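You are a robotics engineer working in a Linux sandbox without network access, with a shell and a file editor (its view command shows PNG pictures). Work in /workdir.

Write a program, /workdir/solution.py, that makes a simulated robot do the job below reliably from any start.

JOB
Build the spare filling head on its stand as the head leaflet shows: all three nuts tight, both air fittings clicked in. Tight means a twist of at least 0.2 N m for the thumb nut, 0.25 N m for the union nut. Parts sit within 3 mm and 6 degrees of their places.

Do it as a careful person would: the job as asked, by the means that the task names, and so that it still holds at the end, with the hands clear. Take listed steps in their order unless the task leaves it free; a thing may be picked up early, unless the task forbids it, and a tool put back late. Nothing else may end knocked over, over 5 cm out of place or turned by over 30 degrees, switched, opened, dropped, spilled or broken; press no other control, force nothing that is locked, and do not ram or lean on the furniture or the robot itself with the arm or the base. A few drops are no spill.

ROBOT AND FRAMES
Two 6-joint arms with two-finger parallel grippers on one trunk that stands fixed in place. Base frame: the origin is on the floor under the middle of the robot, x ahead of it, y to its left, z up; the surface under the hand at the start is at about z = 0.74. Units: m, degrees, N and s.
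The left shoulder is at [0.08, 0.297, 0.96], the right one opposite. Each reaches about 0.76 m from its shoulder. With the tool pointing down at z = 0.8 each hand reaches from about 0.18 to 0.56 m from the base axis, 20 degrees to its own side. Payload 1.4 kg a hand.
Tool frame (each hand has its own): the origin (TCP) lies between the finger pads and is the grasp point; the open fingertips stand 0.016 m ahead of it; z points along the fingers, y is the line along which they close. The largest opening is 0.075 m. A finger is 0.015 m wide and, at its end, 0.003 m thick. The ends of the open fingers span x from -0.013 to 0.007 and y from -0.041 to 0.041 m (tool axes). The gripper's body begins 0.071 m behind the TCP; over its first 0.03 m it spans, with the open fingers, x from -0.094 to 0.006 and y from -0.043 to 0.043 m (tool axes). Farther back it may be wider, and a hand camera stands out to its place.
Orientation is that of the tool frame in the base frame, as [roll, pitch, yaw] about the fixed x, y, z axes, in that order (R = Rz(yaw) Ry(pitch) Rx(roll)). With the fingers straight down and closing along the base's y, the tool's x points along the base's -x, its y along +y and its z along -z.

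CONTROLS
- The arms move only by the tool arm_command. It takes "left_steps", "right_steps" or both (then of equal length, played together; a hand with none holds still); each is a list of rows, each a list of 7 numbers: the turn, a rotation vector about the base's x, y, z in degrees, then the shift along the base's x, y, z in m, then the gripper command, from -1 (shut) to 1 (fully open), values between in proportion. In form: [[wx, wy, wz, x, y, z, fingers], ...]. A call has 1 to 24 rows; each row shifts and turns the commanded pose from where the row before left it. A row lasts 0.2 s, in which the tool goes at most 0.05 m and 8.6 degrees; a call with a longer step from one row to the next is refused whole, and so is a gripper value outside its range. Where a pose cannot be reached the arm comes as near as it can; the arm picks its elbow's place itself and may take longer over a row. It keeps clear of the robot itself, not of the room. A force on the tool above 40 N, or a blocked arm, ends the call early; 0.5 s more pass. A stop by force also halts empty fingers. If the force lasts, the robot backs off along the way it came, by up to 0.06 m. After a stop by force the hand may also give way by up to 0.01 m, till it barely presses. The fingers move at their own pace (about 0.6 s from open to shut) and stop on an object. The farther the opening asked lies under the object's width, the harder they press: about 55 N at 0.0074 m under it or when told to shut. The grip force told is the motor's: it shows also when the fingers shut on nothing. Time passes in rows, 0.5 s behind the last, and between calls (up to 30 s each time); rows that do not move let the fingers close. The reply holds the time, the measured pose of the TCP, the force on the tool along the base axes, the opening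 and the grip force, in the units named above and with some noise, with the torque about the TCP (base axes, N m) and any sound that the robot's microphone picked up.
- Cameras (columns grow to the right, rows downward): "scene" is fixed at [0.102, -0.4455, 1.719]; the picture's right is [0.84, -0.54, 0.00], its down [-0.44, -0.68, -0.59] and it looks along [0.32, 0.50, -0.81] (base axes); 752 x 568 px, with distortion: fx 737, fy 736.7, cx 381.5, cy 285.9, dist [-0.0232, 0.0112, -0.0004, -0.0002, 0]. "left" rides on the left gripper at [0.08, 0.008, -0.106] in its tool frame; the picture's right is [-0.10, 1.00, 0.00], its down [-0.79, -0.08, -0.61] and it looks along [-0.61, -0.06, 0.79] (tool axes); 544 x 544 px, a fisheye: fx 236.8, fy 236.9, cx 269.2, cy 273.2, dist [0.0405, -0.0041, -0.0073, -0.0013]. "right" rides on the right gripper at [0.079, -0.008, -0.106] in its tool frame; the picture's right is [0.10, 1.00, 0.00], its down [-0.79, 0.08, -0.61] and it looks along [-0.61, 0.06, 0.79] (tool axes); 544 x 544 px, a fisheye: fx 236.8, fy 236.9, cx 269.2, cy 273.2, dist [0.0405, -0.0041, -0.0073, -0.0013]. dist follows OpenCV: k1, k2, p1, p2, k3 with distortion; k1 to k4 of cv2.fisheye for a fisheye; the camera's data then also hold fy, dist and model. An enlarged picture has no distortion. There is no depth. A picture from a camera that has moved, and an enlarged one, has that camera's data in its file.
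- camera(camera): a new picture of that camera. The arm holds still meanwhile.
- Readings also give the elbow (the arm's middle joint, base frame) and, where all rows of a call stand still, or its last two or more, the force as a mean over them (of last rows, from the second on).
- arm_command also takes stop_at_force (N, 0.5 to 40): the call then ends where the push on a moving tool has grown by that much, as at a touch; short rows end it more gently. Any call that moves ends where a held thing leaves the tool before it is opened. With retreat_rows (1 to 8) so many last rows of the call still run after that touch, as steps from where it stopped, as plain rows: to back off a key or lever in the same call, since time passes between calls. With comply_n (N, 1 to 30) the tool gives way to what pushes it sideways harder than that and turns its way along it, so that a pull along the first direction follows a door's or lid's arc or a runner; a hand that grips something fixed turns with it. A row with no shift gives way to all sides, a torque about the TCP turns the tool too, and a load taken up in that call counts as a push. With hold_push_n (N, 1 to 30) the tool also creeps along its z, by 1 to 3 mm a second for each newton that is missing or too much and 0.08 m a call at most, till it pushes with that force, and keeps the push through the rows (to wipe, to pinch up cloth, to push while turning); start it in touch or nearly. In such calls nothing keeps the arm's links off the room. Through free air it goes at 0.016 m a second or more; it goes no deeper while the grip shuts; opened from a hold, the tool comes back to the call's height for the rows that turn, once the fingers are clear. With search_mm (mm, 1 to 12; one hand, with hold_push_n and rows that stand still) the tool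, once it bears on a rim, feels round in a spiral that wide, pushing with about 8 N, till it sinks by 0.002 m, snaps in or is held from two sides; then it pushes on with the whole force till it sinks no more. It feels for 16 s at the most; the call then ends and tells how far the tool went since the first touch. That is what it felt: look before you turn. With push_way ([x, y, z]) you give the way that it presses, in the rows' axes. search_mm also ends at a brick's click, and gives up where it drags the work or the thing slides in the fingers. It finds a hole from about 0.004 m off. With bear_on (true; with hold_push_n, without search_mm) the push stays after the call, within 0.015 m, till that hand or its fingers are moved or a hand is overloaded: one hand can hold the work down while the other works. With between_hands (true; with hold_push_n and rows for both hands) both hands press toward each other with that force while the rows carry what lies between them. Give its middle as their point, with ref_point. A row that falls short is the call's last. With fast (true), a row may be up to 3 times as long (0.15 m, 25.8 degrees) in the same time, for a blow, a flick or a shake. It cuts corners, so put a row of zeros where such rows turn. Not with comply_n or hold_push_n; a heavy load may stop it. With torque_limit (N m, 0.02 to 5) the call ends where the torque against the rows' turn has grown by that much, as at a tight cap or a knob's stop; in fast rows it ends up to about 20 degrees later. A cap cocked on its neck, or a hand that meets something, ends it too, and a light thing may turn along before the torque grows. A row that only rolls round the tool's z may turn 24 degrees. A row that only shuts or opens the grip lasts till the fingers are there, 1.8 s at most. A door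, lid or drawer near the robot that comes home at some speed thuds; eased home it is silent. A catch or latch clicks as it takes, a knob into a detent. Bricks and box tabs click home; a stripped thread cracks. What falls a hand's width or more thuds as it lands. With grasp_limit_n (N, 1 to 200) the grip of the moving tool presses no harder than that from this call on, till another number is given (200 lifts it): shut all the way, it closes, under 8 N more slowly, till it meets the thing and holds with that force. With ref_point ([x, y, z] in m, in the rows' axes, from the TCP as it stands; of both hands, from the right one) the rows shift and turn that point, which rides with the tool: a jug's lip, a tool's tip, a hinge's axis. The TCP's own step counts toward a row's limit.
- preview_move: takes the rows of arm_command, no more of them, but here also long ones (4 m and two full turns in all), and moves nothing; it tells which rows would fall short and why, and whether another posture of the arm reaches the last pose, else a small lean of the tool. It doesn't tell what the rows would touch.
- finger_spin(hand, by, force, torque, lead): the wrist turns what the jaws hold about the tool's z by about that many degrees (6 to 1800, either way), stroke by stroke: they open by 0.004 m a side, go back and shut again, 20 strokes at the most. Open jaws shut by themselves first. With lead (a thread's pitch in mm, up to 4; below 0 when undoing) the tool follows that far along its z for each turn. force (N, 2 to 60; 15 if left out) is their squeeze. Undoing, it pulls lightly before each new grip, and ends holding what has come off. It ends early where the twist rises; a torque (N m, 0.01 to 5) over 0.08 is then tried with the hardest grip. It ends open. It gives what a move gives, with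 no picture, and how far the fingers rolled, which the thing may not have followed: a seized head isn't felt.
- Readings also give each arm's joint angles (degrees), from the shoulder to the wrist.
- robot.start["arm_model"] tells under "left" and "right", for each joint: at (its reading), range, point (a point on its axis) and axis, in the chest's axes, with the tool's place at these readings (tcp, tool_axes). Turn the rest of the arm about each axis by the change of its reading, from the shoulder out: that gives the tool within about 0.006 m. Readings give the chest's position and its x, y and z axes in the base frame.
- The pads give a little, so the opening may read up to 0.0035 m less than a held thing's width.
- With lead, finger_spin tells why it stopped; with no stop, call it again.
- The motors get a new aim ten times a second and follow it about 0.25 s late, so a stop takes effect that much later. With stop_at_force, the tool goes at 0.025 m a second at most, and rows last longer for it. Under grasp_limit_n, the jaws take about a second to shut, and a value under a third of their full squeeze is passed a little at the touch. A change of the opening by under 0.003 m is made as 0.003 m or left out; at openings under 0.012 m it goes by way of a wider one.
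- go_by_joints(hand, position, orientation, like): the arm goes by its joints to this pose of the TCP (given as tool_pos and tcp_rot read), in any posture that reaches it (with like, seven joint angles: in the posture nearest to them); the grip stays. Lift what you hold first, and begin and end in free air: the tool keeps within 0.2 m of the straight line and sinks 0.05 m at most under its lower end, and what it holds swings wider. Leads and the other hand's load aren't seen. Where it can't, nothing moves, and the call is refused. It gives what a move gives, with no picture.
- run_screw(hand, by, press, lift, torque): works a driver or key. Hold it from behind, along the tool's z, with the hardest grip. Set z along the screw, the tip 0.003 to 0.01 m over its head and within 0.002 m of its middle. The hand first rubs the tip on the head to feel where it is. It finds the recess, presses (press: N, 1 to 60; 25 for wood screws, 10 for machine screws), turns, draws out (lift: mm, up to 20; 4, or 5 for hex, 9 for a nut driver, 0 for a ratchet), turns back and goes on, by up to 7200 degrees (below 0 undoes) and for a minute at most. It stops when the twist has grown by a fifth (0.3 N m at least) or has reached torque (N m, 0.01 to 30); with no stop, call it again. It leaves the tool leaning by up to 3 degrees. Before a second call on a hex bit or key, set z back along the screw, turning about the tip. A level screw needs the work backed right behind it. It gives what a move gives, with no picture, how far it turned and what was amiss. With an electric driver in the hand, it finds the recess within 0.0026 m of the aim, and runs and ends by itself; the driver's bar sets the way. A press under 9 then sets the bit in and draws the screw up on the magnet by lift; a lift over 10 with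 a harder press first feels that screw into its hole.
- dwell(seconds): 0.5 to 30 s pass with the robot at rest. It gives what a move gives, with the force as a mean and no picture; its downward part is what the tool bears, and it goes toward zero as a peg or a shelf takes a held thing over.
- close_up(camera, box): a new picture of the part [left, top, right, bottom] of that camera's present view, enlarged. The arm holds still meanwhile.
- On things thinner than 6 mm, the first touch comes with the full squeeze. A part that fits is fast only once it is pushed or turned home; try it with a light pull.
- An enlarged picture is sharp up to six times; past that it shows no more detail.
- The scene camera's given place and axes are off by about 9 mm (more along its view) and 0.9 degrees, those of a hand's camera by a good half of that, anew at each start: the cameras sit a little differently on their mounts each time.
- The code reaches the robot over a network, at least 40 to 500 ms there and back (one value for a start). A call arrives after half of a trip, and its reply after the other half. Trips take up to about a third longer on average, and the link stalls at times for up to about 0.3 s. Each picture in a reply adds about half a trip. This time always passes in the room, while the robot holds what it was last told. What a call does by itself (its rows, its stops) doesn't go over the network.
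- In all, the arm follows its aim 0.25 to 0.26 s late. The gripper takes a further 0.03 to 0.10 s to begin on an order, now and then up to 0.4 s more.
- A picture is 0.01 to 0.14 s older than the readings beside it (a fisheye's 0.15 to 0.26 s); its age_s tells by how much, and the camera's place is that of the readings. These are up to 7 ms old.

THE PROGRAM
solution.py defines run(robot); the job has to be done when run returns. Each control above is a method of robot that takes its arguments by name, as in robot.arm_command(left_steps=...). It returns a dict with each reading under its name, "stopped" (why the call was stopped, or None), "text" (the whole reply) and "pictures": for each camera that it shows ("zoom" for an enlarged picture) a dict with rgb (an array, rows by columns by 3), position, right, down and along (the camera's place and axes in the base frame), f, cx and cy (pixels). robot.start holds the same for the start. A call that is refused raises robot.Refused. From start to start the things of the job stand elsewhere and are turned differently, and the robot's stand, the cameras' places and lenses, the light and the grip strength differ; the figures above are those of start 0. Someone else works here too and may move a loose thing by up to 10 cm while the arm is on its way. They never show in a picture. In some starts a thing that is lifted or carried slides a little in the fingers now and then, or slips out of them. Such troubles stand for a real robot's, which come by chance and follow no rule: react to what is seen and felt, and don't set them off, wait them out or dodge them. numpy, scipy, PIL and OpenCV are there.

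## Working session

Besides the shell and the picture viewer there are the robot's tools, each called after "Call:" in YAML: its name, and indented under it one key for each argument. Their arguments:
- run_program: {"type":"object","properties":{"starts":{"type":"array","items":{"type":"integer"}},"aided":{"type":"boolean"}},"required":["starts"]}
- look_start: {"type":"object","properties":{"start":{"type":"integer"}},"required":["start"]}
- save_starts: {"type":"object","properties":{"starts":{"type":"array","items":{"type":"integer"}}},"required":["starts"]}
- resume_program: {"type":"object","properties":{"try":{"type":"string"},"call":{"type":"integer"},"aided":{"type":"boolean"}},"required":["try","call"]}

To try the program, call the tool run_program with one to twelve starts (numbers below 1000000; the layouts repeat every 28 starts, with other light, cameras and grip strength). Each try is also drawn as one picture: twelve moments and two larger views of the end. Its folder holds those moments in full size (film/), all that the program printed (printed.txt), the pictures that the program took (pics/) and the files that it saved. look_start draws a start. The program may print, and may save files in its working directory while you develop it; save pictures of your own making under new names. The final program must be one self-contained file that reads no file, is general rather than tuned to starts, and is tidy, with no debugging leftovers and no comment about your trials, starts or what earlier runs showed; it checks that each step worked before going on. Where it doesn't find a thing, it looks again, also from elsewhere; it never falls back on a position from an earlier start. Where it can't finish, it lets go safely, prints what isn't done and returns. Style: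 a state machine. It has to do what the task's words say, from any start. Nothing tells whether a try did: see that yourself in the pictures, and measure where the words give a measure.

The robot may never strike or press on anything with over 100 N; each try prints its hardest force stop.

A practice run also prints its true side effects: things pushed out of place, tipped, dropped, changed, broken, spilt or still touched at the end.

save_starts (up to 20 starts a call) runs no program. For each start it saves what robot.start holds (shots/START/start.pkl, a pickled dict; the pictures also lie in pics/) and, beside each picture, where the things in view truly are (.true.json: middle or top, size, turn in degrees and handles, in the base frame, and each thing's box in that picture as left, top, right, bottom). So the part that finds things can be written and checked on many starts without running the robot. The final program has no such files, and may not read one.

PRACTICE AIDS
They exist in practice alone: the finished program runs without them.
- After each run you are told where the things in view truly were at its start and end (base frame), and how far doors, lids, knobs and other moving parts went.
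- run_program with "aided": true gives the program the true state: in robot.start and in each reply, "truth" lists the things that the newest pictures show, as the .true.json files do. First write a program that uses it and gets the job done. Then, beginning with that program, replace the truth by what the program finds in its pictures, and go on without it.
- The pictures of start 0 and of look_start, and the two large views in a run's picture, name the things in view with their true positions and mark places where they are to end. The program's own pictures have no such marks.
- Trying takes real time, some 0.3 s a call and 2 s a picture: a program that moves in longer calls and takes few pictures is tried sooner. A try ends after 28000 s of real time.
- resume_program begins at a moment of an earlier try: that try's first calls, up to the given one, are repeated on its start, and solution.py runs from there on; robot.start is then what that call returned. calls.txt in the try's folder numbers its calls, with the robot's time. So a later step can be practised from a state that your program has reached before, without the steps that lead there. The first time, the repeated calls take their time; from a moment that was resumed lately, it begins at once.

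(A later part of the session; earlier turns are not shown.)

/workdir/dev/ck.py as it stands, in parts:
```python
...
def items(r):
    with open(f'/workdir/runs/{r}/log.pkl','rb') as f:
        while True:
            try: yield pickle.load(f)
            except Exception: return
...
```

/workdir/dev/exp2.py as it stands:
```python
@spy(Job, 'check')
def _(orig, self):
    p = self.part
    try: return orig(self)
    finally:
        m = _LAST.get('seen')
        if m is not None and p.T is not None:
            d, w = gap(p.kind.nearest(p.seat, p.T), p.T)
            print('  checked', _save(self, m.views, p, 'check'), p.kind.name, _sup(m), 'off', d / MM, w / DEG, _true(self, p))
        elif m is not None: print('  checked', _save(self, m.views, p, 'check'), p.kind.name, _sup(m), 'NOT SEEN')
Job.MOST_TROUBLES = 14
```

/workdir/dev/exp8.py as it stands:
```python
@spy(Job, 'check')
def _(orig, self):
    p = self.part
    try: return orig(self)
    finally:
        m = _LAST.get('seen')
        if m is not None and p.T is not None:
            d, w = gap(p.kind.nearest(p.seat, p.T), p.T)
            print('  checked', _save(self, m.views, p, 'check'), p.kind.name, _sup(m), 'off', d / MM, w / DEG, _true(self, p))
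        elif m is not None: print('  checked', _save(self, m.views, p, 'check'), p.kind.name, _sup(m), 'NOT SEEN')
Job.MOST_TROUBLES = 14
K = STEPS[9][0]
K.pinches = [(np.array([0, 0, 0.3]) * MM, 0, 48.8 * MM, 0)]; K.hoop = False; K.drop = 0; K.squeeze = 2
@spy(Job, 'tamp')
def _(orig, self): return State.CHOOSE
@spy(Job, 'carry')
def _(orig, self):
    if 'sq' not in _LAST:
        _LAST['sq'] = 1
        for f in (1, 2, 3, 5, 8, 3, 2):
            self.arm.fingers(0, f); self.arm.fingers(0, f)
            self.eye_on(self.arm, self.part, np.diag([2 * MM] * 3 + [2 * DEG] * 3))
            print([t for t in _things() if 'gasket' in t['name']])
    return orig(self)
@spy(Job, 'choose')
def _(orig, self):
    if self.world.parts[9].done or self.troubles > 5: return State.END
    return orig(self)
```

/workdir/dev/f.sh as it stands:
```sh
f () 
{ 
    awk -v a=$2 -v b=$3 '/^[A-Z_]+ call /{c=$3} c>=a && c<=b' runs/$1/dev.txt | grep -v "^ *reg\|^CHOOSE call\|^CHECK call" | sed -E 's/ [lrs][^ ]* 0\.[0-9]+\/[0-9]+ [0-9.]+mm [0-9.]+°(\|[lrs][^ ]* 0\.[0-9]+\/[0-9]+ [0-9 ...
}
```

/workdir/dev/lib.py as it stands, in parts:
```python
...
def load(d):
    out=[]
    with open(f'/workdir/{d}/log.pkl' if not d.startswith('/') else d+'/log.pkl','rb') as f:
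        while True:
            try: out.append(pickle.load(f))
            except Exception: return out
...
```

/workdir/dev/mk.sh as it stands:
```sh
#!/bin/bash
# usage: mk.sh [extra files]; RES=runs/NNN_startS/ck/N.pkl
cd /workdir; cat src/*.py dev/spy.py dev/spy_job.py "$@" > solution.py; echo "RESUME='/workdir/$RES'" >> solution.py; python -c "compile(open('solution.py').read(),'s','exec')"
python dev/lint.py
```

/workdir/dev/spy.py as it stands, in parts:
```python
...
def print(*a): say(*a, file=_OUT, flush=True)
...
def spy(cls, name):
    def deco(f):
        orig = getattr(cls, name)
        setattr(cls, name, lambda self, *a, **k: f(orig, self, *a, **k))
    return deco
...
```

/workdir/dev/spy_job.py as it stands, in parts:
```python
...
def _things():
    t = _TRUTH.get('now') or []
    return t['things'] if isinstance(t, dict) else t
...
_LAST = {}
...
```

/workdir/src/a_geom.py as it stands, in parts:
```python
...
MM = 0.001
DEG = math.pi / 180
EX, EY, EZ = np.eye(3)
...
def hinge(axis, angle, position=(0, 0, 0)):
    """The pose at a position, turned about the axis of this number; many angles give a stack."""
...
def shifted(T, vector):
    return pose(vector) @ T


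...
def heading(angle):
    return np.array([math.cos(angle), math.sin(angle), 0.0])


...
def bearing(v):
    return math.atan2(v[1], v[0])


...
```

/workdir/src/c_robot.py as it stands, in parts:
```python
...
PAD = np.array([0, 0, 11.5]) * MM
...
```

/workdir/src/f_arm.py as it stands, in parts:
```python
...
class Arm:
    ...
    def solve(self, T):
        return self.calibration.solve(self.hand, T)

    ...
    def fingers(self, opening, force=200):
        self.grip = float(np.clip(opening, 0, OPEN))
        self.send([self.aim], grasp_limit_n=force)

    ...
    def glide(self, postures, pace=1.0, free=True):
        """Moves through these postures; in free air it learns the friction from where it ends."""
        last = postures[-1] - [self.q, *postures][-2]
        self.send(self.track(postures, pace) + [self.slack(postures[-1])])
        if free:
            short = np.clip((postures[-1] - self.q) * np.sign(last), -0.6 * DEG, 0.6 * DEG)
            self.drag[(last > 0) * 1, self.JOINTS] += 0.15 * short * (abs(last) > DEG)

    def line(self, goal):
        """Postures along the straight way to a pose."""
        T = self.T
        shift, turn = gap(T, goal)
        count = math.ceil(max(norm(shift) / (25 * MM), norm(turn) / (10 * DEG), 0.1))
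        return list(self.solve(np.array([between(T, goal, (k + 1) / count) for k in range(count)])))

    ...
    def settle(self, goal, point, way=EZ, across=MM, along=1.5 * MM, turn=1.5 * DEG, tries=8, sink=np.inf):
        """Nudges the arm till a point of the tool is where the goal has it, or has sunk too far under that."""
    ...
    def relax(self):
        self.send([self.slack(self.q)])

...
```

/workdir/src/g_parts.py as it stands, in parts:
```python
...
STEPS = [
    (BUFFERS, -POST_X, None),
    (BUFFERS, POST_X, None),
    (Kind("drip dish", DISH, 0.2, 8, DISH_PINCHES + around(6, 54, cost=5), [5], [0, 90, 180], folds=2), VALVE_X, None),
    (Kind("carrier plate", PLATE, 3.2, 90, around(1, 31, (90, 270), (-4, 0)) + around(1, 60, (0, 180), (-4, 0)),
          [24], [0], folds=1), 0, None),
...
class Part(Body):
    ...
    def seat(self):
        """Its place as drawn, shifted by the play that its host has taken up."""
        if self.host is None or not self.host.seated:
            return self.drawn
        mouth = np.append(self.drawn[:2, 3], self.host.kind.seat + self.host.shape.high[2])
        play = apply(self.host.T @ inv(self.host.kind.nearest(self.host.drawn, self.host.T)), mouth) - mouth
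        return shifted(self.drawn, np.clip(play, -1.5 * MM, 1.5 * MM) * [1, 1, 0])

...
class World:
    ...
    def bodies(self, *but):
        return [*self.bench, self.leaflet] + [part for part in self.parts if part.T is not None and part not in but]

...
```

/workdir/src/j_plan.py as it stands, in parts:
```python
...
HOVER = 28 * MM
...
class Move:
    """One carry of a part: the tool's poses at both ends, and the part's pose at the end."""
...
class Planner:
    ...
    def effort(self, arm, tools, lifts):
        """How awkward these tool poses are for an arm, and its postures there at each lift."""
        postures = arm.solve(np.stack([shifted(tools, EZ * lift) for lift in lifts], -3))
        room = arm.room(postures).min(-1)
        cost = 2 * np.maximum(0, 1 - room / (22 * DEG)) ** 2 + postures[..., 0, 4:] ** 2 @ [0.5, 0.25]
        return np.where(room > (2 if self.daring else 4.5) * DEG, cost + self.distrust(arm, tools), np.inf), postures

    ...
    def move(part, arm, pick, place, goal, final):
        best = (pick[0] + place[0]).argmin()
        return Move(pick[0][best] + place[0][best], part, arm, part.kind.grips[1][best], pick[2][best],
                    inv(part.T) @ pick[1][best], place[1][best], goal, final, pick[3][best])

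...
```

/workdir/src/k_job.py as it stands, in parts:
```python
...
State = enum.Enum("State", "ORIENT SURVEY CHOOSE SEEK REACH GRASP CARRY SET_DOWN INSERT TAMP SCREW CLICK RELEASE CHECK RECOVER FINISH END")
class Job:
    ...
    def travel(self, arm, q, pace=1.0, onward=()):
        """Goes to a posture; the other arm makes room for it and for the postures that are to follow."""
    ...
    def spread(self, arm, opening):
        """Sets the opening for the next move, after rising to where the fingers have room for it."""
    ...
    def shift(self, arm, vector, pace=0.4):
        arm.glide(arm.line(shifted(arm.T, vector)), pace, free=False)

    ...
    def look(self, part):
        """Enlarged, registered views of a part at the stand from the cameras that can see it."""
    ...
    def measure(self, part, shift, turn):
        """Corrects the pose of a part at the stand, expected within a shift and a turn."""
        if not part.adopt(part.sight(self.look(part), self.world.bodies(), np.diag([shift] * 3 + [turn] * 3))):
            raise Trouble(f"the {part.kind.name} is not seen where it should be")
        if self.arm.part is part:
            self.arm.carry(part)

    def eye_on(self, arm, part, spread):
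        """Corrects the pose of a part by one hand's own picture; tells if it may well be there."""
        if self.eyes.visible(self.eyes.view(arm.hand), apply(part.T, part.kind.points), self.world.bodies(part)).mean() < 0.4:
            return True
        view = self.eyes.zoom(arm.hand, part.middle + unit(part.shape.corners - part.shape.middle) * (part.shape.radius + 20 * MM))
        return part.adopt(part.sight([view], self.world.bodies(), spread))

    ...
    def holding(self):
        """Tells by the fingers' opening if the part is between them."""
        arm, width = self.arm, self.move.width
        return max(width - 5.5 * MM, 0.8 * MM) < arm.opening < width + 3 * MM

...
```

```bash
cd /workdir; cut -c1-330 runs/039_start40/dev.txt | head -110
```

```text
TAMP call 881 t 1727.1 cpu 2
CHOOSE call 881 t 1727.1 cpu 2
REACH call 881 t 1727.1 cpu 2 valve gasket left final cost 1.0 tilt 20
  eye_on #1 True sup 0.68 0.99/258 [-0.21  1.16 -1.  ] [-0.04 -0.48 -1.5 ] true-est [ 1.1 -1.5  1. ] tilt 15 yaw -41 foot 121
GRASP call 887 t 1740.8 cpu 4
   settle left True [ 1.18 -1.56 -1.25] -> [ 0.03  0.18 -0.43] [ 0.46  0.34 -0.08] 1.2s
  eye_on #2 True sup 0.64 0.99/302 [-0.02  0.19  0.28] [0.07 0.04 0.  ] true-est [ 1.1 -1.7  0.7] tilt 15 yaw -41 foot 121
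   settle left True [ 0.02  0.36 -0.16] -> [ 0.02  0.36 -0.16] [ 0.53  0.38 -0.08] 0.0s
   fingers [0 2] 48.5 6.0
INSERT call 892 t 1751.2 cpu 4
  measure #3 l 0.53/1311 0.4mm 0.4°|r 0.62/1543 0.8mm 0.1°|s 0.71/1578 4.0mm 0.5° sup 0.56 0.84/442 moved [ 0.27 -1.37  0.79] [-0.51  0.33  0.05] off [0.33 0.04 5.61] [12.7   5.88  0.  ] true-est [ 0.4 -0.3  1. ] tilt 15 yaw -41 foot 121
   press [2] [0.] F [-5.6, 2.8, 2.1] off [-0.69 -0.2   4.02] [ 0.07 -0.23 -0.  ] true-est [ 1.7 -0.6  1.5] tilt 13 yaw -41 foot 122
   press [5] [0.6] F [-0.8, 0.6, 5.1] off [ 1.24 -3.63 -8.3 ] [-0.89  0.4  -0.  ] true-est [-0.2  2.8 13.8] tilt 13 yaw -41 foot 122
RELEASE call 900 t 1770.6 cpu 6
   fingers [0.06] 60.0 0.0
CHECK call 903 t 1775.7 cpu 6
CHECK: the valve gasket is 5.6 mm and 14 degrees off
  checked #4 valve gasket sup 0.61 0.90/581 off [0.04 0.45 5.59] [13.57 -0.41 -0.  ] true-est [ 1.  -0.7 -0. ] tilt 13 yaw -41 foot 122
CHOOSE call 906 t 1775.7 cpu 8
REACH call 906 t 1775.7 cpu 8 valve gasket left final cost 0.8 tilt 20
  eye_on #5 True sup 0.69 1.03/353 [ 0.58  1.27 -1.26] [-0.01 -0.21 -0.73] true-est [ 0.4 -2.   1.2] tilt 13 yaw -41 foot 122
GRASP call 910 t 1782.2 cpu 9
   settle left True [-0.04 -0.26 -1.26] -> [-0.04 -0.26 -1.26] [-0.01 -0.12  0.11] 0.0s
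  eye_on #6 True sup 0.70 1.02/268 [-0.82 -0.06  0.11] [-0.19  0.12  0.03] true-est [ 1.2 -1.9  1.1] tilt 13 yaw -41 foot 122
   settle left True [-0.85 -0.31 -1.14] -> [-0.5   0.15 -1.06] [-0.15 -0.24  0.06] 1.9s
   fingers [0 2] 48.5 5.6
   !! 916 {'stopped': 'stopped in row 7 (left hand): the held thing left the tool; the commanded pose is now the measured one'}
GRASP: the left arm stopped in row 7 (left hand): the held thing left the tool; the commanded pose is now the measured one
RECOVER call 918 t 1797.4 cpu 10
RELEASE call 918 t 1797.4 cpu 10
   fingers [0.06] 59.2 0.0
CHECK call 921 t 1802.3 cpu 10
CHECK: the valve gasket is 9.0 mm and 23 degrees off
  checked #7 valve gasket sup 0.50 0.67/668 off [1.9  3.77 7.98] [-20.29  11.42  -0.  ] true-est [1.6 0.5 0.7] tilt 23 yaw -48 foot 120
CHOOSE call 924 t 1802.3 cpu 12
REACH call 924 t 1802.3 cpu 12 valve gasket right final cost 2.3 tilt 50
  eye_on #8 True sup 0.66 0.72/313 [ 0.16  2.75 -1.72] [-0.39  0.09  0.64] true-est [ 1.5 -2.2  2.4] tilt 23 yaw -48 foot 120
GRASP call 930 t 1818.2 cpu 14
   settle right True [ 0.24  0.61 -2.47] -> [-0.41 -0.06 -0.72] [-0.55 -0.18 -0.01] 1.3s
  eye_on #9 True sup 0.72 0.92/294 [0.26 2.02 0.11] [-0.15  0.41 -0.13] true-est [ 1.2 -4.2  2.3] tilt 23 yaw -48 foot 120
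   settle right True [-0.12  1.97 -0.63] -> [-0.35 -0.12 -0.83] [-0.51 -0.52 -0.11] 3.1s
   fingers [0 2] 48.5 3.6
   !! 938 {'stopped': 'stopped in row 10 (right hand): the held thing left the tool; the commanded pose is now the measured one'}
GRASP: the right arm stopped in row 10 (right hand): the held thing left the tool; the commanded pose is now the measured one
RECOVER call 940 t 1835.9 cpu 14
RELEASE call 940 t 1835.9 cpu 14
   fingers [0.06] 60.2 0.2
CHECK call 943 t 1841.6 cpu 14
  checked #10 valve gasket sup 0.60 0.35/212 NOT SEEN
CHECK: the valve gasket is not seen in its place
RECOVER call 945 t 1841.6 cpu 16
SURVEY call 948 t 1858.2 cpu 16
  reg s 0.53/4655 0.5mm 0.0°|l 0.52/2207 1.4mm 0.4°|l 0.48/2346 1.9mm 0.7°|l 0.46/3442 1.3mm 0.3°|l 0.46/3783 1.4mm 0.2°|r 0.56/2807 1.2mm 0.2°|r 0.56/1981 2.1mm 0.2°|r 0.55/1394 1.2mm 0.2°|r 0.58/1484 2.2mm 0.2°
  found 9 gripper 65 [-326, 185, 40] | eye 62 [-126, 60, 25][-0.14, -0.19, 0.97] | nut 60 [161, -65, 17] | cylinder 46 [-5, 87, 24] | spring 49 [360, 141, 13] | fitting 59 [193, -156, 8][0.48, 0.88, -0.02] | fitting 49 [-172, -141, 7][0.17, 0.99, -0.02] MISSING ['valve gasket']
  reg s 0.53/4023 0.9mm 0.1°|l 0.53/1976 1.0mm 0.4°|l 0.50/2574 1.1mm 0.6°|l 0.49/2707 0.9mm 0.4°|l 0.50/2458 1.0mm 0.2°|r 0.66/2527 1.1mm 0.1°|r 0.58/2293 0.9mm 0.2°|r 0.60/1953 2.2mm 0.2°|r 0.55/492 0.2mm 0.6°
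  found 18  MISSING ['valve gasket']
CHOOSE call 1050 t 2011.4 cpu 61
```

```bash
cd /workdir && cat dev/exp2.py > dev/exp8.py && cat >> dev/exp8.py <<'E'
K = STEPS[9][0]
K.pinches = [(np.array([0, 0, 0.3]) * MM, 0, 48.8 * MM, 0)]; K.hoop = False; K.drop = 0; K.squeeze = 2
def _tell(self):
    self.eye_on(self.arm, self.part, np.diag([2 * MM] * 3 + [2 * DEG] * 3))
    print([{k: v for k, v in t.items() if k in ('centre', 'size', 'tilt', 'foot_top_z')} for t in _things() if 'gasket' in t['name']])
@spy(Job, 'tamp')
def _(orig, self):
    part, pl = self.part, self.planner
    grips = K.grips[0]
    tools = (hinge(2, np.arange(0, 360, 15) * DEG, part.seat[:3, 3] + EZ * 3 * MM)[:, None] @ grips).reshape(-1, 4, 4)
    askew = (tools[:, :3, 1] @ heading(bearing(part.T[:3, 2]))) ** 2; options = []
    for arm in self.arms.values():
        cost, postures = pl.effort(arm, tools, (0, HOVER))
        slack = pl.slack(arm, postures[:, 0], 60 * MM, self.world.bodies(part, part.host), 2 * MM)
        cost += 15 * askew + 6 * (1 + tools[:, 2, 2]) - np.minimum(slack, 0) / MM
        options.append(Move(cost.min(), part, arm, 48.8 * MM, 60 * MM, None, tools[cost.argmin()], part.seat, True)); print(cost.min(), askew[cost.argmin()])
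    self.move = min(options, key=lambda move: move.cost)
    arm, T = self.arm, self.move.place
    self.spread(arm, self.move.opening)
    self.travel(arm, arm.solve(shifted(T, EZ * HOVER)), onward=[arm.solve(T)])
    self.look(self.part)
    arm.glide(arm.line(T), 0.25)
    arm.settle(T, PAD, across=0.7 * MM)
    _tell(self)
    for f in (3, 6, 10, 16, 25):
        arm.fingers(0, f); arm.relax(); _tell(self)
        arm.fingers(56 * MM); _tell(self)
    return State.END
E
RES=runs/038_start40/ck/881.pkl dev/mk.sh dev/exp8.py
```

```text
(no output)
```

Call:
resume_program:
  try: "038_start40"
  call: 881
  aided: true

```text
start 40: the program ran to its end; ended at 1775 s after 33 calls; force stops 0; side effects: none; picture: runs/040_start40/film.png
truly, at the start (base frame, m): drip dish middle [0.463, -0.23, 0.749], turned -42.0 degrees; buffer middle [0.362, 0.074, 0.746], turned 56.0 degrees; buffer middle [0.252, 0.43, 0.746], turned 84.0 degrees; carrier plate middle [0.248, 0.159, 0.748], turned -92.0 degrees; valve body middle [0.512, -0.067, 0.779], turned 45.0 degrees; nozzle liner middle [0.326, 0.137, 0.764], turned -120.0 degrees; valve stem middle [0.393, 0.255, 0.789], turned 86.0 degrees; valve spring middle [0.605, -0.24, 0.753], turned -129.0 degrees; valve gasket middle [0.302, -0.17, 0.75], turned -97.0 degrees; air cylinder middle [0.552, 0.125, 0.764], turned -95.0 degrees; cap gripper middle [0.651, 0.446, 0.78], turned 59.0 degrees; photo eye middle [0.523, 0.246, 0.763], turned 0.0 degrees; thumb nut middle [0.277, -0.019, 0.75], turned 110.0 degrees; thumb nut middle [0.371, -0.158, 0.75], turned 135.0 degrees; union nut middle [0.4, -0.042, 0.757], turned -98.0 degrees; blue air fitting middle [0.454, 0.093, 0.756],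 turned 11.0 degrees
truly, at the end (base frame, m): drip dish middle [0.465, 0.084, 0.757], turned 90.0 degrees; buffer middle [0.466, 0.234, 0.824], turned 96.0 degrees; carrier plate middle [0.465, 0.119, 0.838], turned -90.0 degrees; valve body middle [0.464, 0.085, 0.824], turned 90.0 degrees; nozzle liner middle [0.464, 0.085, 0.824], turned -38.0 degrees; valve stem middle [0.465, 0.085, 0.844], turned 64.0 degrees; valve spring middle [0.605, -0.24, 0.753], turned -129.0 degrees; valve gasket middle [0.463, 0.084, 0.873], turned -41.0 degrees; air cylinder middle [0.552, 0.125, 0.764], turned -95.0 degrees; cap gripper middle [0.651, 0.446, 0.78], turned 59.0 degrees; photo eye middle [0.523, 0.246, 0.763], turned 0.0 degrees; thumb nut middle [0.465, 0.235, 0.85], turned 169.0 degrees; thumb nut middle [0.465, 0.005, 0.85], turned 149.0 degrees; union nut middle [0.4, -0.042, 0.757], turned -98.0 degrees; blue air fitting middle [0.308, -0.073, 0.748], turned 60.0 degrees; black air fitting middle [0.323, 0.292, 0.747], turned 74.0 degrees
done 9 troubles 2 cpu 5 MB 233
```

```bash
cd /workdir; cut -c1-230 runs/040_start40/dev.txt | head -70
```

```text
TAMP call 881 t 1727.1 cpu 1
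0.6691697746268801 0.0026411688278599964
1.1476275546395427 0.0026411688278600025
   settle left True [ 0.61 -0.98  0.81] -> [ 0.26 -0.12  0.57] [0.31 0.33 0.05] 1.2s
  eye_on #1 True sup 0.73 1.04/348 [-0.44  0.66 -1.04] [ 0.43 -0.91 -0.58] true-est [ 1.3 -1.   1. ] tilt 15 yaw -41 foot 121
[{'centre': [0.463, 0.085, 0.872], 'size': [0.049, 0.049, 0.005], 'tilt': 15, 'foot_top_z': [0.861, 0.884]}]
   fingers [0 3] 48.5 5.6
  eye_on #2 True sup 0.73 0.99/319 [-0.17  0.34 -0.04] [0.11 0.1  0.2 ] true-est [ 1.5 -1.3  2.1] tilt 15 yaw -41 foot 121
[{'centre': [0.463, 0.085, 0.873], 'size': [0.049, 0.049, 0.005], 'tilt': 15, 'foot_top_z': [0.861, 0.884]}]
   fingers [0.06] 55.5 0.1
  eye_on #3 True sup 0.77 1.06/337 [ 0.04 -0.24  0.22] [-0.19 -0.19 -0.04] true-est [ 1.4 -1.1  1.9] tilt 15 yaw -41 foot 121
[{'centre': [0.463, 0.085, 0.873], 'size': [0.049, 0.049, 0.005], 'tilt': 15, 'foot_top_z': [0.861, 0.884]}]
   fingers [0 6] 48.5 6.0
  eye_on #4 True sup 0.74 1.03/323 [ 0.18  0.04 -0.05] [ 0.04 -0.01  0.3 ] true-est [ 2.3 -1.2  1.9] tilt 15 yaw -41 foot 122
[{'centre': [0.463, 0.084, 0.873], 'size': [0.049, 0.049, 0.005], 'tilt': 15, 'foot_top_z': [0.862, 0.884]}]
   fingers [0.06] 56.5 0.1
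  eye_on #5 True sup 0.77 1.08/342 [ 0.28 -0.19  0.21] [-0.15 -0.15 -0.07] true-est [ 2.  -1.   1.7] tilt 15 yaw -41 foot 122
[{'centre': [0.463, 0.084, 0.873], 'size': [0.049, 0.049, 0.005], 'tilt': 15, 'foot_top_z': [0.862, 0.884]}]
   fingers [ 0 10] 48.5 9.4
  eye_on #6 True sup 0.72 0.99/327 [ 0.04  0.04 -0.03] [ 0.22 -0.    0.  ] true-est [ 1.9 -1.   1.7] tilt 15 yaw -41 foot 122
[{'centre': [0.463, 0.084, 0.873], 'size': [0.049, 0.049, 0.005], 'tilt': 15, 'foot_top_z': [0.862, 0.884]}]
   fingers [0.06] 56.5 0.0
  eye_on #7 True sup 0.75 1.09/343 [-0.02 -0.13  0.17] [-0.1  -0.01  0.18] true-est [ 2.  -0.9  1.6] tilt 15 yaw -41 foot 122
[{'centre': [0.463, 0.084, 0.873], 'size': [0.049, 0.049, 0.005], 'tilt': 15, 'foot_top_z': [0.862, 0.884]}]
   fingers [ 0 16] 48.3 13.1
  eye_on #8 True sup 0.75 1.04/327 [ 0.03  0.09 -0.06] [ 0.07 -0.    0.04] true-est [ 1.9 -1.   1.6] tilt 15 yaw -41 foot 122
[{'centre': [0.463, 0.084, 0.873], 'size': [0.049, 0.049, 0.005], 'tilt': 15, 'foot_top_z': [0.862, 0.884]}]
   fingers [0.06] 56.3 0.1
  eye_on #9 True sup 0.77 1.08/341 [ 0.05 -0.15 -0.07] [-0.27 -0.    0.49] true-est [ 1.9 -0.8  1.7] tilt 15 yaw -41 foot 122
[{'centre': [0.463, 0.084, 0.873], 'size': [0.049, 0.049, 0.005], 'tilt': 15, 'foot_top_z': [0.862, 0.884]}]
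   fingers [ 0 25] 48.0 23.9
  eye_on #10 True sup 0.76 1.01/312 [0.08 0.21 0.01] [ 0.32  0.03 -0.11] true-est [ 1.8 -1.   1.7] tilt 15 yaw -41 foot 122
[{'centre': [0.463, 0.084, 0.873], 'size': [0.049, 0.049, 0.005], 'tilt': 15, 'foot_top_z': [0.862, 0.884]}]
   fingers [0.06] 56.0 0.0
  eye_on #11 True sup 0.78 1.08/340 [-0.02 -0.21  0.11] [-0.31 -0.1   0.09] true-est [ 1.8 -0.8  1.6] tilt 15 yaw -41 foot 122
[{'centre': [0.463, 0.084, 0.873], 'size': [0.049, 0.049, 0.005], 'tilt': 15, 'foot_top_z': [0.862, 0.884]}]
```

```bash
cd /workdir && cat dev/exp2.py > dev/exp8.py && cat >> dev/exp8.py <<'E'
K = STEPS[9][0]
K.pinches = [(np.array([0, 0, 0.3]) * MM, 0, 48.8 * MM, 0)]; K.hoop = False; K.drop = 0; K.squeeze = 200
@spy(Job, 'tamp')
def _(orig, self): self.part.handled = 2; return State.CHOOSE
@spy(Job, 'choose')
def _(orig, self):
    g = self.world.parts[9]
    if g.done:
        _LAST['n'] = _LAST.get('n', 0) + 1; print('SEATED')
        g.done = g.seated = False; g.handled = 0
    if _LAST.get('n', 0) >= 4 or self.troubles > 5: return State.END
    return orig(self)
@spy(Job, 'survey')
def _(orig, self): return State.END
E
RES=runs/038_start40/ck/881.pkl dev/mk.sh dev/exp8.py
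```

```text
(no output)
```

Call:
resume_program:
  try: "038_start40"
  call: 881
  aided: true

```text
start 40: the program ran to its end; ended at 1838 s after 60 calls; force stops 0; side effects: none; picture: runs/041_start40/film.png
truly, at the start (base frame, m): drip dish middle [0.463, -0.23, 0.749], turned -42.0 degrees; buffer middle [0.362, 0.074, 0.746], turned 56.0 degrees; buffer middle [0.252, 0.43, 0.746], turned 84.0 degrees; carrier plate middle [0.248, 0.159, 0.748], turned -92.0 degrees; valve body middle [0.512, -0.067, 0.779], turned 45.0 degrees; nozzle liner middle [0.326, 0.137, 0.764], turned -120.0 degrees; valve stem middle [0.393, 0.255, 0.789], turned 86.0 degrees; valve spring middle [0.605, -0.24, 0.753], turned -129.0 degrees; valve gasket middle [0.302, -0.17, 0.75], turned -97.0 degrees; air cylinder middle [0.552, 0.125, 0.764], turned -95.0 degrees; cap gripper middle [0.651, 0.446, 0.78], turned 59.0 degrees; photo eye middle [0.523, 0.246, 0.763], turned 0.0 degrees; thumb nut middle [0.277, -0.019, 0.75], turned 110.0 degrees; thumb nut middle [0.371, -0.158, 0.75], turned 135.0 degrees; union nut middle [0.4, -0.042, 0.757], turned -98.0 degrees; blue air fitting middle [0.454, 0.093, 0.756], turned 11.0 degrees
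truly, at the end (base frame, m): drip dish middle [0.465, 0.084, 0.757], turned 90.0 degrees; buffer middle [0.466, 0.234, 0.824], turned 96.0 degrees; buffer middle [0.465, 0.005, 0.824], turned -22.0 degrees; carrier plate middle [0.465, 0.119, 0.838], turned -90.0 degrees; valve body middle [0.464, 0.085, 0.824], turned 90.0 degrees; nozzle liner middle [0.464, 0.085, 0.824], turned -38.0 degrees; valve stem middle [0.465, 0.085, 0.844], turned 64.0 degrees; valve spring middle [0.605, -0.24, 0.753], turned -129.0 degrees; valve gasket middle [0.461, 0.087, 0.874], turned -46.0 degrees; air cylinder middle [0.552, 0.125, 0.764], turned -95.0 degrees; cap gripper middle [0.651, 0.446, 0.78], turned 59.0 degrees; photo eye middle [0.523, 0.246, 0.763], turned 0.0 degrees; thumb nut middle [0.465, 0.235, 0.85], turned 169.0 degrees; thumb nut middle [0.465, 0.005, 0.85], turned 149.0 degrees; union nut middle [0.4, -0.042, 0.757], turned -98.0 degrees; blue air fitting middle [0.308, -0.073, 0.748], turned 60.0 degrees
done 9 troubles 6 cpu 17 MB 279
```

```bash
cd /workdir; . dev/f.sh; f 041_start40 881 2000 200 | grep -v settle | head -90
```

```text
TAMP call 881 t 1727.1 cpu 1
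REACH call 881 t 1727.1 cpu 1 valve gasket left final cost 1.0 tilt 20
  eye_on #1 True sup 0.64 0.95/258 [-0.43  1.29 -0.9 ] [ 0.05 -0.42 -1.47] true-est [ 1.3 -1.6  0.9] tilt 15 yaw -41 foot 121
GRASP call 887 t 1740.8 cpu 3
  eye_on #2 True sup 0.65 1.00/299 [ 0.54 -0.33  0.33] [-0.05 -0.16 -0.03] true-est [ 0.7 -1.3  0.6] tilt 15 yaw -41 foot 121
   fingers [  0 200] 47.8 51.2
   !! 893 {'stopped': 'stopped in row 8 (left hand): the held thing left the tool; the commanded pose is now the measured one'}
GRASP: the left arm stopped in row 8 (left hand): the held thing left the tool; the commanded pose is now the measured one
RECOVER call 895 t 1754.9 cpu 3
RELEASE call 895 t 1754.9 cpu 3
   fingers [0.06] 59.2 0.0
CHECK: the valve gasket is 4.8 mm and 12 degrees off
  checked #3 valve gasket sup 0.40 0.68/453 off [-0.55 -0.22  4.75] [ -0.41 -12.19  -0.  ] true-est [0.1 0.4 2.8] tilt 19 yaw -35 foot 120
REACH call 900 t 1759.8 cpu 6 valve gasket left final cost 1.3 tilt 10
  eye_on #4 True sup 0.53 0.76/354 [-0.25  0.58 -1.45] [ 0.58 -1.38  1.47] true-est [ 0.3 -0.2  4.3] tilt 19 yaw -35 foot 120
GRASP call 904 t 1767.4 cpu 8
  eye_on #5 True sup 0.53 0.84/334 [0.67 0.57 0.18] [0.54 0.   0.13] true-est [-0.3 -0.8  4.1] tilt 19 yaw -35 foot 120
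   fingers [  0 200] 48.0 50.4
INSERT call 909 t 1778.0 cpu 8
  measure #6 sup 0.64 0.88/386 moved [-1.65 -0.64  3.86] [ 2.47 -4.46  0.97] off [-0.83 -0.13  8.01] [  3.26 -18.32  -0.  ] true-est [1.6 0.4 0.6] tilt 19 yaw -35 foot 121
   press [2] [0.] F [-7.2, 4.6, 0.9] off [ 0.46 -1.24  1.11] [-0.16  0.26  0.  ] true-est [0.5 1.4 1.4] tilt 1 yaw -35 foot 126
   press [5] [0.6] F [0.3, -1.4, 3.6] off [-1.83  0.14  1.57] [ 0.04 -0.25  0.  ] true-est [2.9 0.  0.9] tilt 1 yaw -36 foot 126
   press [8] [1.6] F [-6.5, 3.4, 7.1] off [ 1.01 -1.94 -0.05] [-0.44  0.6   0.  ] true-est [-0.   1.1  2.5] tilt 1 yaw -36 foot 125
RELEASE call 918 t 1804.8 cpu 10
   fingers [0.06] 60.0 0.0
  checked #7 valve gasket sup 0.56 0.78/581 off [ 0.69  0.04 -0.61] [-0.03 -0.36  0.  ] true-est [0.3 0.1 0.1] tilt 0 yaw -36 foot 124
SEATED
REACH call 924 t 1810.3 cpu 12 valve gasket left final cost 1.2 tilt 20
  eye_on #8 True sup 0.74 1.05/234 [-0.03  0.16 -0.6 ] [-1.1   0.76 -0.09] true-est [ 0.4 -0.   0.7] tilt 0 yaw -36 foot 124
GRASP call 928 t 1817.2 cpu 14
  eye_on blind
   fingers [  0 200] 48.0 51.0
CARRY call 932 t 1827.8 cpu 14
   !! 933 {'stopped': 'stopped in row 4 (left hand): the held thing left the tool; the commanded pose is now the measured one'}
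CARRY: the left arm stopped in row 4 (left hand): the held thing left the tool; the commanded pose is now the measured one
RECOVER call 935 t 1831.3 cpu 14
RELEASE call 935 t 1831.3 cpu 14
   fingers [0.06] 59.5 0.0
CHECK: the valve gasket is 2.9 mm and 9 degrees off
  checked #9 valve gasket sup 0.34 0.47/578 off [-1.64  0.93 -2.17] [ 3.24  8.77 -0.  ] true-est [ 0.3 -3.6  9.7] tilt 22 yaw -46 foot 122
```

```bash
cd /workdir && python - <<'E'
import pickle
for r in ('041_start40','039_start40'):
    f=open(f'runs/{r}/log.pkl','rb')
    while True:
        try: it=pickle.load(f)
        except EOFError: break
        if it[0]=='send' and it[2]=='left' or it[0]=='send' and it[8]:
            R=it[7];h=it[2]
            if it[8] or it[1] in ('grasp',): print(r[:3],it[1],R['t'],R[h+'_opening'],R[h+'_grasp_force'],R[h+'_tool_pos'],R[h+'_wrist_force'],R.get('stopped') and 'STOP',R.get('heard'))
E
```

```text
041 glide 1753.9 0.0 39.3 [0.4577, 0.0853, 0.9097] [0.2, 0.2, 0.7] None None
041 relax 1755.9 0.0 39.1 [0.4579, 0.0857, 0.9098] [-0.3, 0.9, -1.3] None None
041 press 1794.0 0.0478 49.6 [0.4641, 0.0847, 0.8789] [-7.2, 4.6, 0.9] None None
041 press 1798.8 0.0478 49.4 [0.4655, 0.0871, 0.8794] [0.3, -1.4, 3.6] None None
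041 press 1803.7 0.048 50.5 [0.4635, 0.0841, 0.8777] [-6.5, 3.4, 7.1] None None
041 relax 1804.8 0.048 50.3 [0.4639, 0.0846, 0.8794] [-3.0, 1.7, 2.8] None None
041 relax 1805.8 0.048 51.1 [0.4643, 0.0852, 0.88] [-5.8, 3.4, 0.2] None None
041 glide 1827.8 0.048 50.4 [0.4603, 0.0874, 0.9074] [-0.4, 0.7, 0.1] None None
041 glide 1830.3 0.0 38.9 [0.4608, 0.0876, 0.9166] [0.8, 0.0, -0.2] None None
041 relax 1832.3 0.0 39.6 [0.4608, 0.0876, 0.9166] [-2.8, 0.9, -1.2] None None
039 press 1764.6 0.0485 4.9 [0.4611, 0.0876, 0.8845] [-5.6, 2.8, 2.1] None None
039 press 1769.4 0.049 6.0 [0.4579, 0.0856, 0.8723] [-0.8, 0.6, 5.1] None None
039 relax 1770.6 0.049 5.8 [0.4591, 0.0857, 0.8735] [-3.5, 1.9, -1.9] None None
039 relax 1771.6 0.049 5.8 [0.4592, 0.0859, 0.8736] [-2.1, 1.7, -3.0] None None
039 glide 1796.3 0.0225 0.0 [0.4586, 0.0877, 0.9105] [-0.2, -0.3, 0.5] None None
039 relax 1798.4 0.0 21.0 [0.4586, 0.0877, 0.9105] [-1.8, 0.7, -0.3] None None
039 glide 1834.9 0.017 0.0 [0.473, 0.0654, 0.9041] [0.3, -0.3, -1.0] None None
039 relax 1837.0 0.0 12.1 [0.4734, 0.0655, 0.9042] [-3.9, -3.7, -1.0] None None
```

```bash
cd /workdir && cat dev/exp2.py > dev/exp8.py && cat >> dev/exp8.py <<'E'
K = STEPS[9][0]
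K.pinches = [(np.array([0, 0, -3.5]) * MM, 0, 48.8 * MM, 0)]; K.hoop = False; K.drop = 4.5 * MM; K.squeeze = 20
@spy(Job, 'tamp')
def _(orig, self): self.part.handled = 1; return State.CHOOSE
@spy(Job, 'release')
def _(orig, self):
    _LAST['n'] = _LAST.get('n', 0) + 1
    if _LAST['n'] < 5 and self.holding():
        print('AGAIN'); self.shift(self.arm, EZ * HOVER, 0.25)
        self.arm.fingers(0, (12, 20, 30, 200)[_LAST['n'] - 1])
        self.measure(self.part, 2 * MM, 2 * DEG)
        self.shift(self.arm, EZ * 60 * MM, 1); self.shift(self.arm, -EY * 80 * MM, 1); self.shift(self.arm, EY * 80 * MM, 1)
        return State.CARRY
    return orig(self)
@spy(Job, 'choose')
def _(orig, self):
    if self.world.parts[9].done or self.troubles > 5: return State.END
    return orig(self)
@spy(Job, 'survey')
def _(orig, self): return State.END
E
RES=runs/038_start40/ck/881.pkl dev/mk.sh dev/exp8.py
```

```text
(no output)
```

Call:
resume_program:
  try: "038_start40"
  call: 881
  aided: true

```text
start 40: the program ran to its end; ended at 1835 s after 59 calls; force stops 0; side effects: none; picture: runs/042_start40/film.png
truly, at the start (base frame, m): drip dish middle [0.463, -0.23, 0.749], turned -42.0 degrees; buffer middle [0.362, 0.074, 0.746], turned 56.0 degrees; buffer middle [0.252, 0.43, 0.746], turned 84.0 degrees; carrier plate middle [0.248, 0.159, 0.748], turned -92.0 degrees; valve body middle [0.512, -0.067, 0.779], turned 45.0 degrees; nozzle liner middle [0.326, 0.137, 0.764], turned -120.0 degrees; valve stem middle [0.393, 0.255, 0.789], turned 86.0 degrees; valve spring middle [0.605, -0.24, 0.753], turned -129.0 degrees; valve gasket middle [0.302, -0.17, 0.75], turned -97.0 degrees; air cylinder middle [0.552, 0.125, 0.764], turned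 -95.0 degrees; cap gripper middle [0.651, 0.446, 0.78], turned 59.0 degrees; photo eye middle [0.523, 0.246, 0.763], turned 0.0 degrees; thumb nut middle [0.277, -0.019, 0.75], turned 110.0 degrees; thumb nut middle [0.371, -0.158, 0.75], turned 135.0 degrees; union nut middle [0.4, -0.042, 0.757], turned -98.0 degrees; blue air fitting middle [0.454, 0.093, 0.756], turned 11.0 degrees
truly, at the end (base frame, m): drip dish middle [0.465, 0.084, 0.757], turned 90.0 degrees; buffer middle [0.466, 0.234, 0.824], turned 96.0 degrees; carrier plate middle [0.465, 0.119, 0.838], turned -90.0 degrees; valve body middle [0.464, 0.085, 0.824], turned 90.0 degrees; nozzle liner middle [0.464, 0.085, 0.824], turned -38.0 degrees; valve stem middle [0.465, 0.085, 0.844], turned 64.0 degrees; valve spring middle [0.605, -0.24, 0.753], turned -129.0 degrees; valve gasket middle [0.467, 0.083, 0.874], turned -56.0 degrees; air cylinder middle [0.552, 0.125, 0.764], turned -95.0 degrees; cap gripper middle [0.651, 0.446, 0.78], turned 59.0 degrees; photo eye middle [0.523, 0.246, 0.763], turned 0.0 degrees; thumb nut middle [0.465, 0.235, 0.85], turned 169.0 degrees; thumb nut middle [0.465, 0.005, 0.85], turned 149.0 degrees; union nut middle [0.4, -0.042, 0.757], turned -98.0 degrees; blue air fitting middle [0.308, -0.073, 0.748], turned 60.0 degrees; black air fitting middle [0.323, 0.292, 0.747], turned 74.0 degrees
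done 9 troubles 6 cpu 11 MB 273
```

```bash
cd /workdir; . dev/f.sh; f 042_start40 881 2000 200 | grep -v settle | head -90
```

```text
TAMP call 881 t 1727.1 cpu 1
REACH call 881 t 1727.1 cpu 1 valve gasket left final cost 1.2 tilt 10
  eye_on #1 True sup 0.67 1.01/313 [ 0.    0.46 -1.14] [ 0.66 -0.34 -2.12] true-est [ 0.9 -0.8  1.1] tilt 15 yaw -41 foot 121
GRASP call 887 t 1741.6 cpu 3
  eye_on #2 True sup 0.70 1.02/308 [-0.91  0.86  0.06] [ 0.32  0.08 -0.01] true-est [ 1.8 -1.7  1.1] tilt 15 yaw -41 foot 121
   fingers [ 0 20] 48.0 17.6
INSERT call 895 t 1755.4 cpu 3
  measure #3 sup 0.54 0.80/361 moved [ 1.12 -1.41  1.47] [-0.53 -0.21 -0.08] off [0.28 0.2  6.25] [13.67  5.73  0.  ] true-est [ 1.5 -0.4  0.3] tilt 15 yaw -41 foot 122
   press [2] [0.] F [-7.3, 3.2, 1.7] off [-0.69 -0.    3.32] [-0.12 -0.22  0.  ] true-est [1.7 0.2 1.2] tilt 1 yaw -40 foot 128
RELEASE call 902 t 1770.0 cpu 4
AGAIN
   fingers [ 0 12] 48.3 11.3
  measure #4 sup 0.53 0.79/684 moved [-0.76  0.72 -7.8 ] [ 0.86  0.17 -0.06] off [-1.23  0.26 23.02] [0.64 0.11 0.  ] true-est [ 1.2 -0.1  0.5] tilt 0 yaw -41 foot 147
   !! 908 {'stopped': 'stopped in row 5 (left hand): the held thing left the tool; the commanded pose is now the measured one'}
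RELEASE: the left arm stopped in row 5 (left hand): the held thing left the tool; the commanded pose is now the measured one
RECOVER call 910 t 1782.4 cpu 6
RELEASE call 910 t 1782.4 cpu 6
   fingers [0.06] 59.7 0.0
CHECK: the valve gasket is 5.3 mm and 17 degrees off
  checked #5 valve gasket sup 0.60 0.69/205 off [-0.48 -0.31  5.25] [ -7.43 -15.51  -0.  ] true-est [0.2 0.1 2.4] tilt 20 yaw -56 foot 120
REACH call 916 t 1788.9 cpu 8 valve gasket right final cost 1.6 tilt 50
  eye_on #6 True sup 0.58 0.84/132 [-6.08  1.5  -0.64] [ 1.36 -3.    9.04] true-est [ 6.2 -1.4  3. ] tilt 20 yaw -56 foot 120
GRASP call 922 t 1803.7 cpu 9
  eye_on #7 True sup 0.74 0.95/280 [ 3.64 -0.63  2.81] [ 0.6  -0.62  0.24] true-est [ 2.6 -0.7  0.2] tilt 20 yaw -56 foot 120
   fingers [ 0 20] 48.0 16.9
CARRY call 932 t 1822.5 cpu 9
   !! 933 {'stopped': 'stopped in row 5 (right hand): the held thing left the tool; the commanded pose is now the measured one'}
CARRY: the right arm stopped in row 5 (right hand): the held thing left the tool; the commanded pose is now the measured one
RECOVER call 935 t 1827.5 cpu 9
RELEASE call 935 t 1827.5 cpu 9
   fingers [0.06] 59.7 0.0
CHECK: the valve gasket is 8.2 mm and 21 degrees off
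  checked #8 valve gasket sup 0.60 0.84/523 off [1.13 2.44 7.73] [-19.24   8.86   0.  ] true-est [ 1.5 -0.1 -0.1] tilt 21 yaw -56 foot 120
```

```bash
cd /workdir; sed -n '/^class Match/,$p' src/d_view.py; sed -n 1,110p src/a_geom.py; cat dev/ck.py
```

```text
class Match:
    """Finds the rigid motion M of some bodies that lays their edges on those in some views."""

    def __init__(self, views, bodies, others=(), about=None, spacing=5):
        self.views, self.bodies, self.others, self.spacing = views, bodies, others, spacing
        self.about = bodies[0].middle if about is None else about
        self.twist, self.information = np.zeros(6), np.zeros((6, 6))
        self.score = self.support = self.credit = 0.0
        self.collect()

    @property
    def M(self):
        return motion(self.twist, self.about)

    def collect(self):
        now = [Body(body.shape, self.M @ body.T) for body in self.bodies]
        around = now + [body for body in self.others if body not in self.bodies]
        self.samples = []
        for view in self.views:
            rows = [(view.edges(body, around, self.spacing), was.T) for body, was in zip(now, self.bodies)]
            rows = np.vstack([np.hstack([apply(T, s[:, :3]), s[:, 3:] @ T[:3, :3].T]) for s, T in rows])
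            if len(rows) >= 8:
                self.samples.append((view, rows))
        self.count = sum(len(rows) for _, rows in self.samples)

    def search(self, ranges, grain=3.0):
        """Tries a grid of motions within the ranges (one twist a row) and takes the best."""
        if not self.samples:
            return self
        drawn = [(view, *view.draw(self.M, rows[::len(rows) // 400 + 1])) for view, rows in self.samples]
        rates = [pixel_rates(view, points, self.about + self.twist[:3]) @ ranges.T for view, points, _, _ in drawn]
        spans = np.array([np.sqrt((rate ** 2).sum(1).mean(0)) for rate in rates])
        counts = np.maximum(spans.max(0) / grain, 0.5)
        counts = np.ceil(counts * min(1, (4000 / np.prod(2 * counts + 1)) ** (1 / len(counts)))).astype(int)
        grid = np.stack(np.meshgrid(*[np.linspace(-1, 1, 2 * n + 1) for n in counts]), -1).reshape(-1, len(counts))
        total = -0.03 * (grid ** 2).mean(1)
        for (view, _, pixels, normals), rate, span in zip(drawn, rates, spans):
            shrink = max(1, round((span / counts).max() / 1.7))
            field = cv2.GaussianBlur(edge_field(view.tone, shrink), (0, 0), 0.7)
            tried = pixels + (grid @ rate.reshape(-1, len(counts)).T).reshape(len(grid), -1, 2)
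            found = sample(field, (tried + 0.5) / shrink - 0.5).reshape(len(grid), -1)
            total = total + found @ doubled(normals).ravel() / sum(len(row[2]) for row in drawn)
        self.twist = self.twist + grid[total.argmax()] @ ranges
        self.score = total.max()
        self.collect()
        return self

    def refine(self, spread, reaches=(5, 3, 2, 1.5)):
        """Least squares from here, the motion being expected within spread (one twist a row)."""
        for reach in reaches if self.samples else ():
            rates, misses, weights = [], [], []
            for view, rows in self.samples:
                points, pixels, normals = view.draw(self.M, rows)
                noise = math.hypot(1, 0.25 * MM / view.pixel_size(points.mean(0)))
                miss, weight = view.nearest_edges(pixels, normals, reach * math.sqrt(noise))
                rate = pixel_rates(view, points, self.about + self.twist[:3])
                rates.append(np.einsum("ni,nij->nj", normals, rate) / noise)
                misses.append(miss / noise)
                weights.append(weight)
            rates, misses, weights = np.vstack(rates), np.concatenate(misses), np.concatenate(weights)
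            wanted, A = misses + rates @ self.twist, rates @ spread.T
            for scale in (reach / 2, reach / 3, reach / 4):
                trust = weights / (1 + ((wanted - rates @ self.twist) / scale) ** 2)
                normal = (A.T * trust) @ A + np.eye(len(spread))
                self.twist = np.linalg.solve(normal, (A.T * trust) @ wanted) @ spread
            self.information = (rates.T * trust) @ rates
            self.support = self.credit = float(np.mean(weights * (abs(wanted - rates @ self.twist) < 0.7)))
        return self

    def fit(self, spread, hops=4):
        """Searches the ways within spread that show most in the views, refines, and hops to better fits nearby."""
        if not self.samples:
            return self
        drawn = [(view, *view.draw(self.M, rows)) for view, rows in self.samples]
        A = np.vstack([np.einsum("ni,nij->nj", normals, pixel_rates(view, points, self.about))
                       for view, points, _, normals in drawn]) @ spread.T
        _, sizes, ways = (part[:6] for part in np.linalg.svd(A / math.sqrt(len(A)), full_matrices=False))
        plain = copy.copy(self).refine(2 * spread, (8, 5, 3, 2, 1.5))
        if sizes[0] > 1.5:
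            self.search(3 * ways[:3] @ spread, grain=2.0)
        if sizes[0] > 5:
            self.search((ways * np.minimum(3, max(4, sizes[0] / 2) / sizes)[:, None])[:4] @ spread, grain=1.5)

        def merit(match):
            return match.credit - 0.001 * norm(match.twist @ np.linalg.pinv(spread)) ** 2

        best, idle = max(plain, self.refine(2 * spread, (5, 4, 3, 2, 1.5)), key=merit), 0
        while idle < hops * (1 if best.support > 0.48 else 3) and best.support < 0.62:
            other = copy.copy(best)
            stride = np.minimum(1.5, RANDOM.uniform(1.5, 5) / sizes)
            other.twist = best.twist * (idle % 3 != 1) + RANDOM.normal(size=len(sizes)) * stride @ ways @ spread
            other.refine(2 * spread, (12, 8, 5, 3, 2, 1.5))
            idle = 0 if merit(other) > merit(best) + 0.01 else idle + 1
            best = max(best, other, key=merit)
        return best


class Sighting(Match):
    """A match of one part, which its colours have to bear out too."""

    def __init__(self, views, part, others):
        super().__init__(views, [part], others)
        self.first, self.judges = part.T, [PALETTE.judge(view, part, others) for view, _ in self.samples]

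    @property
    def T(self):
        return self.M @ self.first

    def refine(self, spread, reaches):
        super().refine(spread, reaches)
        self.credit += 0.4 * np.mean([judge(self.T) for judge in self.judges])
        return self
import contextlib
import copy
import dataclasses
import enum
import functools
import itertools
import math

import cv2
import numpy as np
from scipy import ndimage
from scipy.spatial import ConvexHull
from scipy.spatial.transform import Rotation

MM = 0.001
DEG = math.pi / 180
EX, EY, EZ = np.eye(3)
HANDS = ("left", "right")
OPEN = 75 * MM
RANDOM = np.random.default_rng(0)


# --------------------------------------------------------------------------
# Poses (4 x 4 matrices)
# --------------------------------------------------------------------------

def unit(v):
    v = np.asarray(v, float)
    return v / np.maximum(np.linalg.norm(v, axis=-1, keepdims=True), 1e-12)


def norm(v):
    return float(np.linalg.norm(v))


def rot(vector):
    return cv2.Rodrigues(np.asarray(vector, float))[0]


def rotvec(matrix):
    return Rotation.from_matrix(matrix).as_rotvec()


def pose(position=(0, 0, 0), rotation=None):
    T = np.eye(4)
    T[:3, 3] = position
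    if rotation is not None:
        T[:3, :3] = rotation
    return T


def hinge(axis, angle, position=(0, 0, 0)):
    """The pose at a position, turned about the axis of this number; many angles give a stack."""
    T = np.tile(pose(position), (*np.shape(angle), 1, 1))
    i, j = (axis + 1) % 3, (axis + 2) % 3
    T[..., i, i] = T[..., j, j] = np.cos(angle)
    T[..., j, i], T[..., i, j] = np.sin(angle), -np.sin(angle)
    return T


def inv(T):
    return pose(-T[:3, :3].T @ T[:3, 3], T[:3, :3].T)


def apply(T, points):
    return np.asarray(points) @ T[:3, :3].T + T[:3, 3]


def apply_each(poses, points):
    return points @ poses[:, :3, :3].transpose(0, 2, 1) + poses[:, None, :3, 3]


def shifted(T, vector):
    return pose(vector) @ T


def turned(T, vector, about):
    R = rot(vector)
    return pose(about + R @ (T[:3, 3] - about), R @ T[:3, :3])


def between(A, B, share):
    turn = rotvec(B[:3, :3] @ A[:3, :3].T)
    return pose(A[:3, 3] + share * (B[:3, 3] - A[:3, 3]), rot(share * turn) @ A[:3, :3])


def gap(A, B):
    """Shift and turn, in base axes, that lead from pose A to pose B."""
    return B[:3, 3] - A[:3, 3], rotvec(B[:3, :3] @ A[:3, :3].T)


def swing(a, b):
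    """The smallest turn, as a rotation vector, that lays direction a on b."""
    axis = np.cross(a, b)
    if norm(axis) < 1e-9:
        axis = np.cross(a, EX if abs(a[0]) < 0.9 else EY) * 1e-9
    return unit(axis) * math.atan2(norm(axis), np.dot(a, b))


def heading(angle):
    return np.array([math.cos(angle), math.sin(angle), 0.0])


def leaning(turn, tilt):
    """The tool's axes with the fingers leaning from straight down toward a heading."""
    return rot(EZ * turn) @ rot(EY * (math.pi - tilt))


def bearing(v):
    return math.atan2(v[1], v[0])
exec(open('/workdir/dev/lib.py').read())
def items(r):
    with open(f'/workdir/runs/{r}/log.pkl','rb') as f:
        while True:
            try: yield pickle.load(f)
            except Exception: return
class _R: pass
def restore(run, call):
    name, d, tr = pickle.load(open(f'/workdir/runs/{run}/ck/{call}.pkl', 'rb')); robot=_R()
    robot.start = pickle.load(open(f'/workdir/runs/{run}/start.pkl', 'rb')); job = Job(robot); P = job.world.parts
    vars(job).update(d['job']); vars(job.calibration).update(d['cal']); job.eyes.mounts, job.eyes.scene = d['eyes']; job.world.leaflet.T = d['leaflet']
    for p, v in zip(P, d['parts']): vars(p).update(v)
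    for h, (v, i) in d['arms'].items(): vars(job.arms[h]).update(v); job.arms[h].part = None if i is None else P[i]
    if d['move']: job.move = Move(**{**d['move'], 'part': P[d['move']['part']], 'arm': job.arms[d['move']['arm']]})
    job.truth=tr
    return job
```

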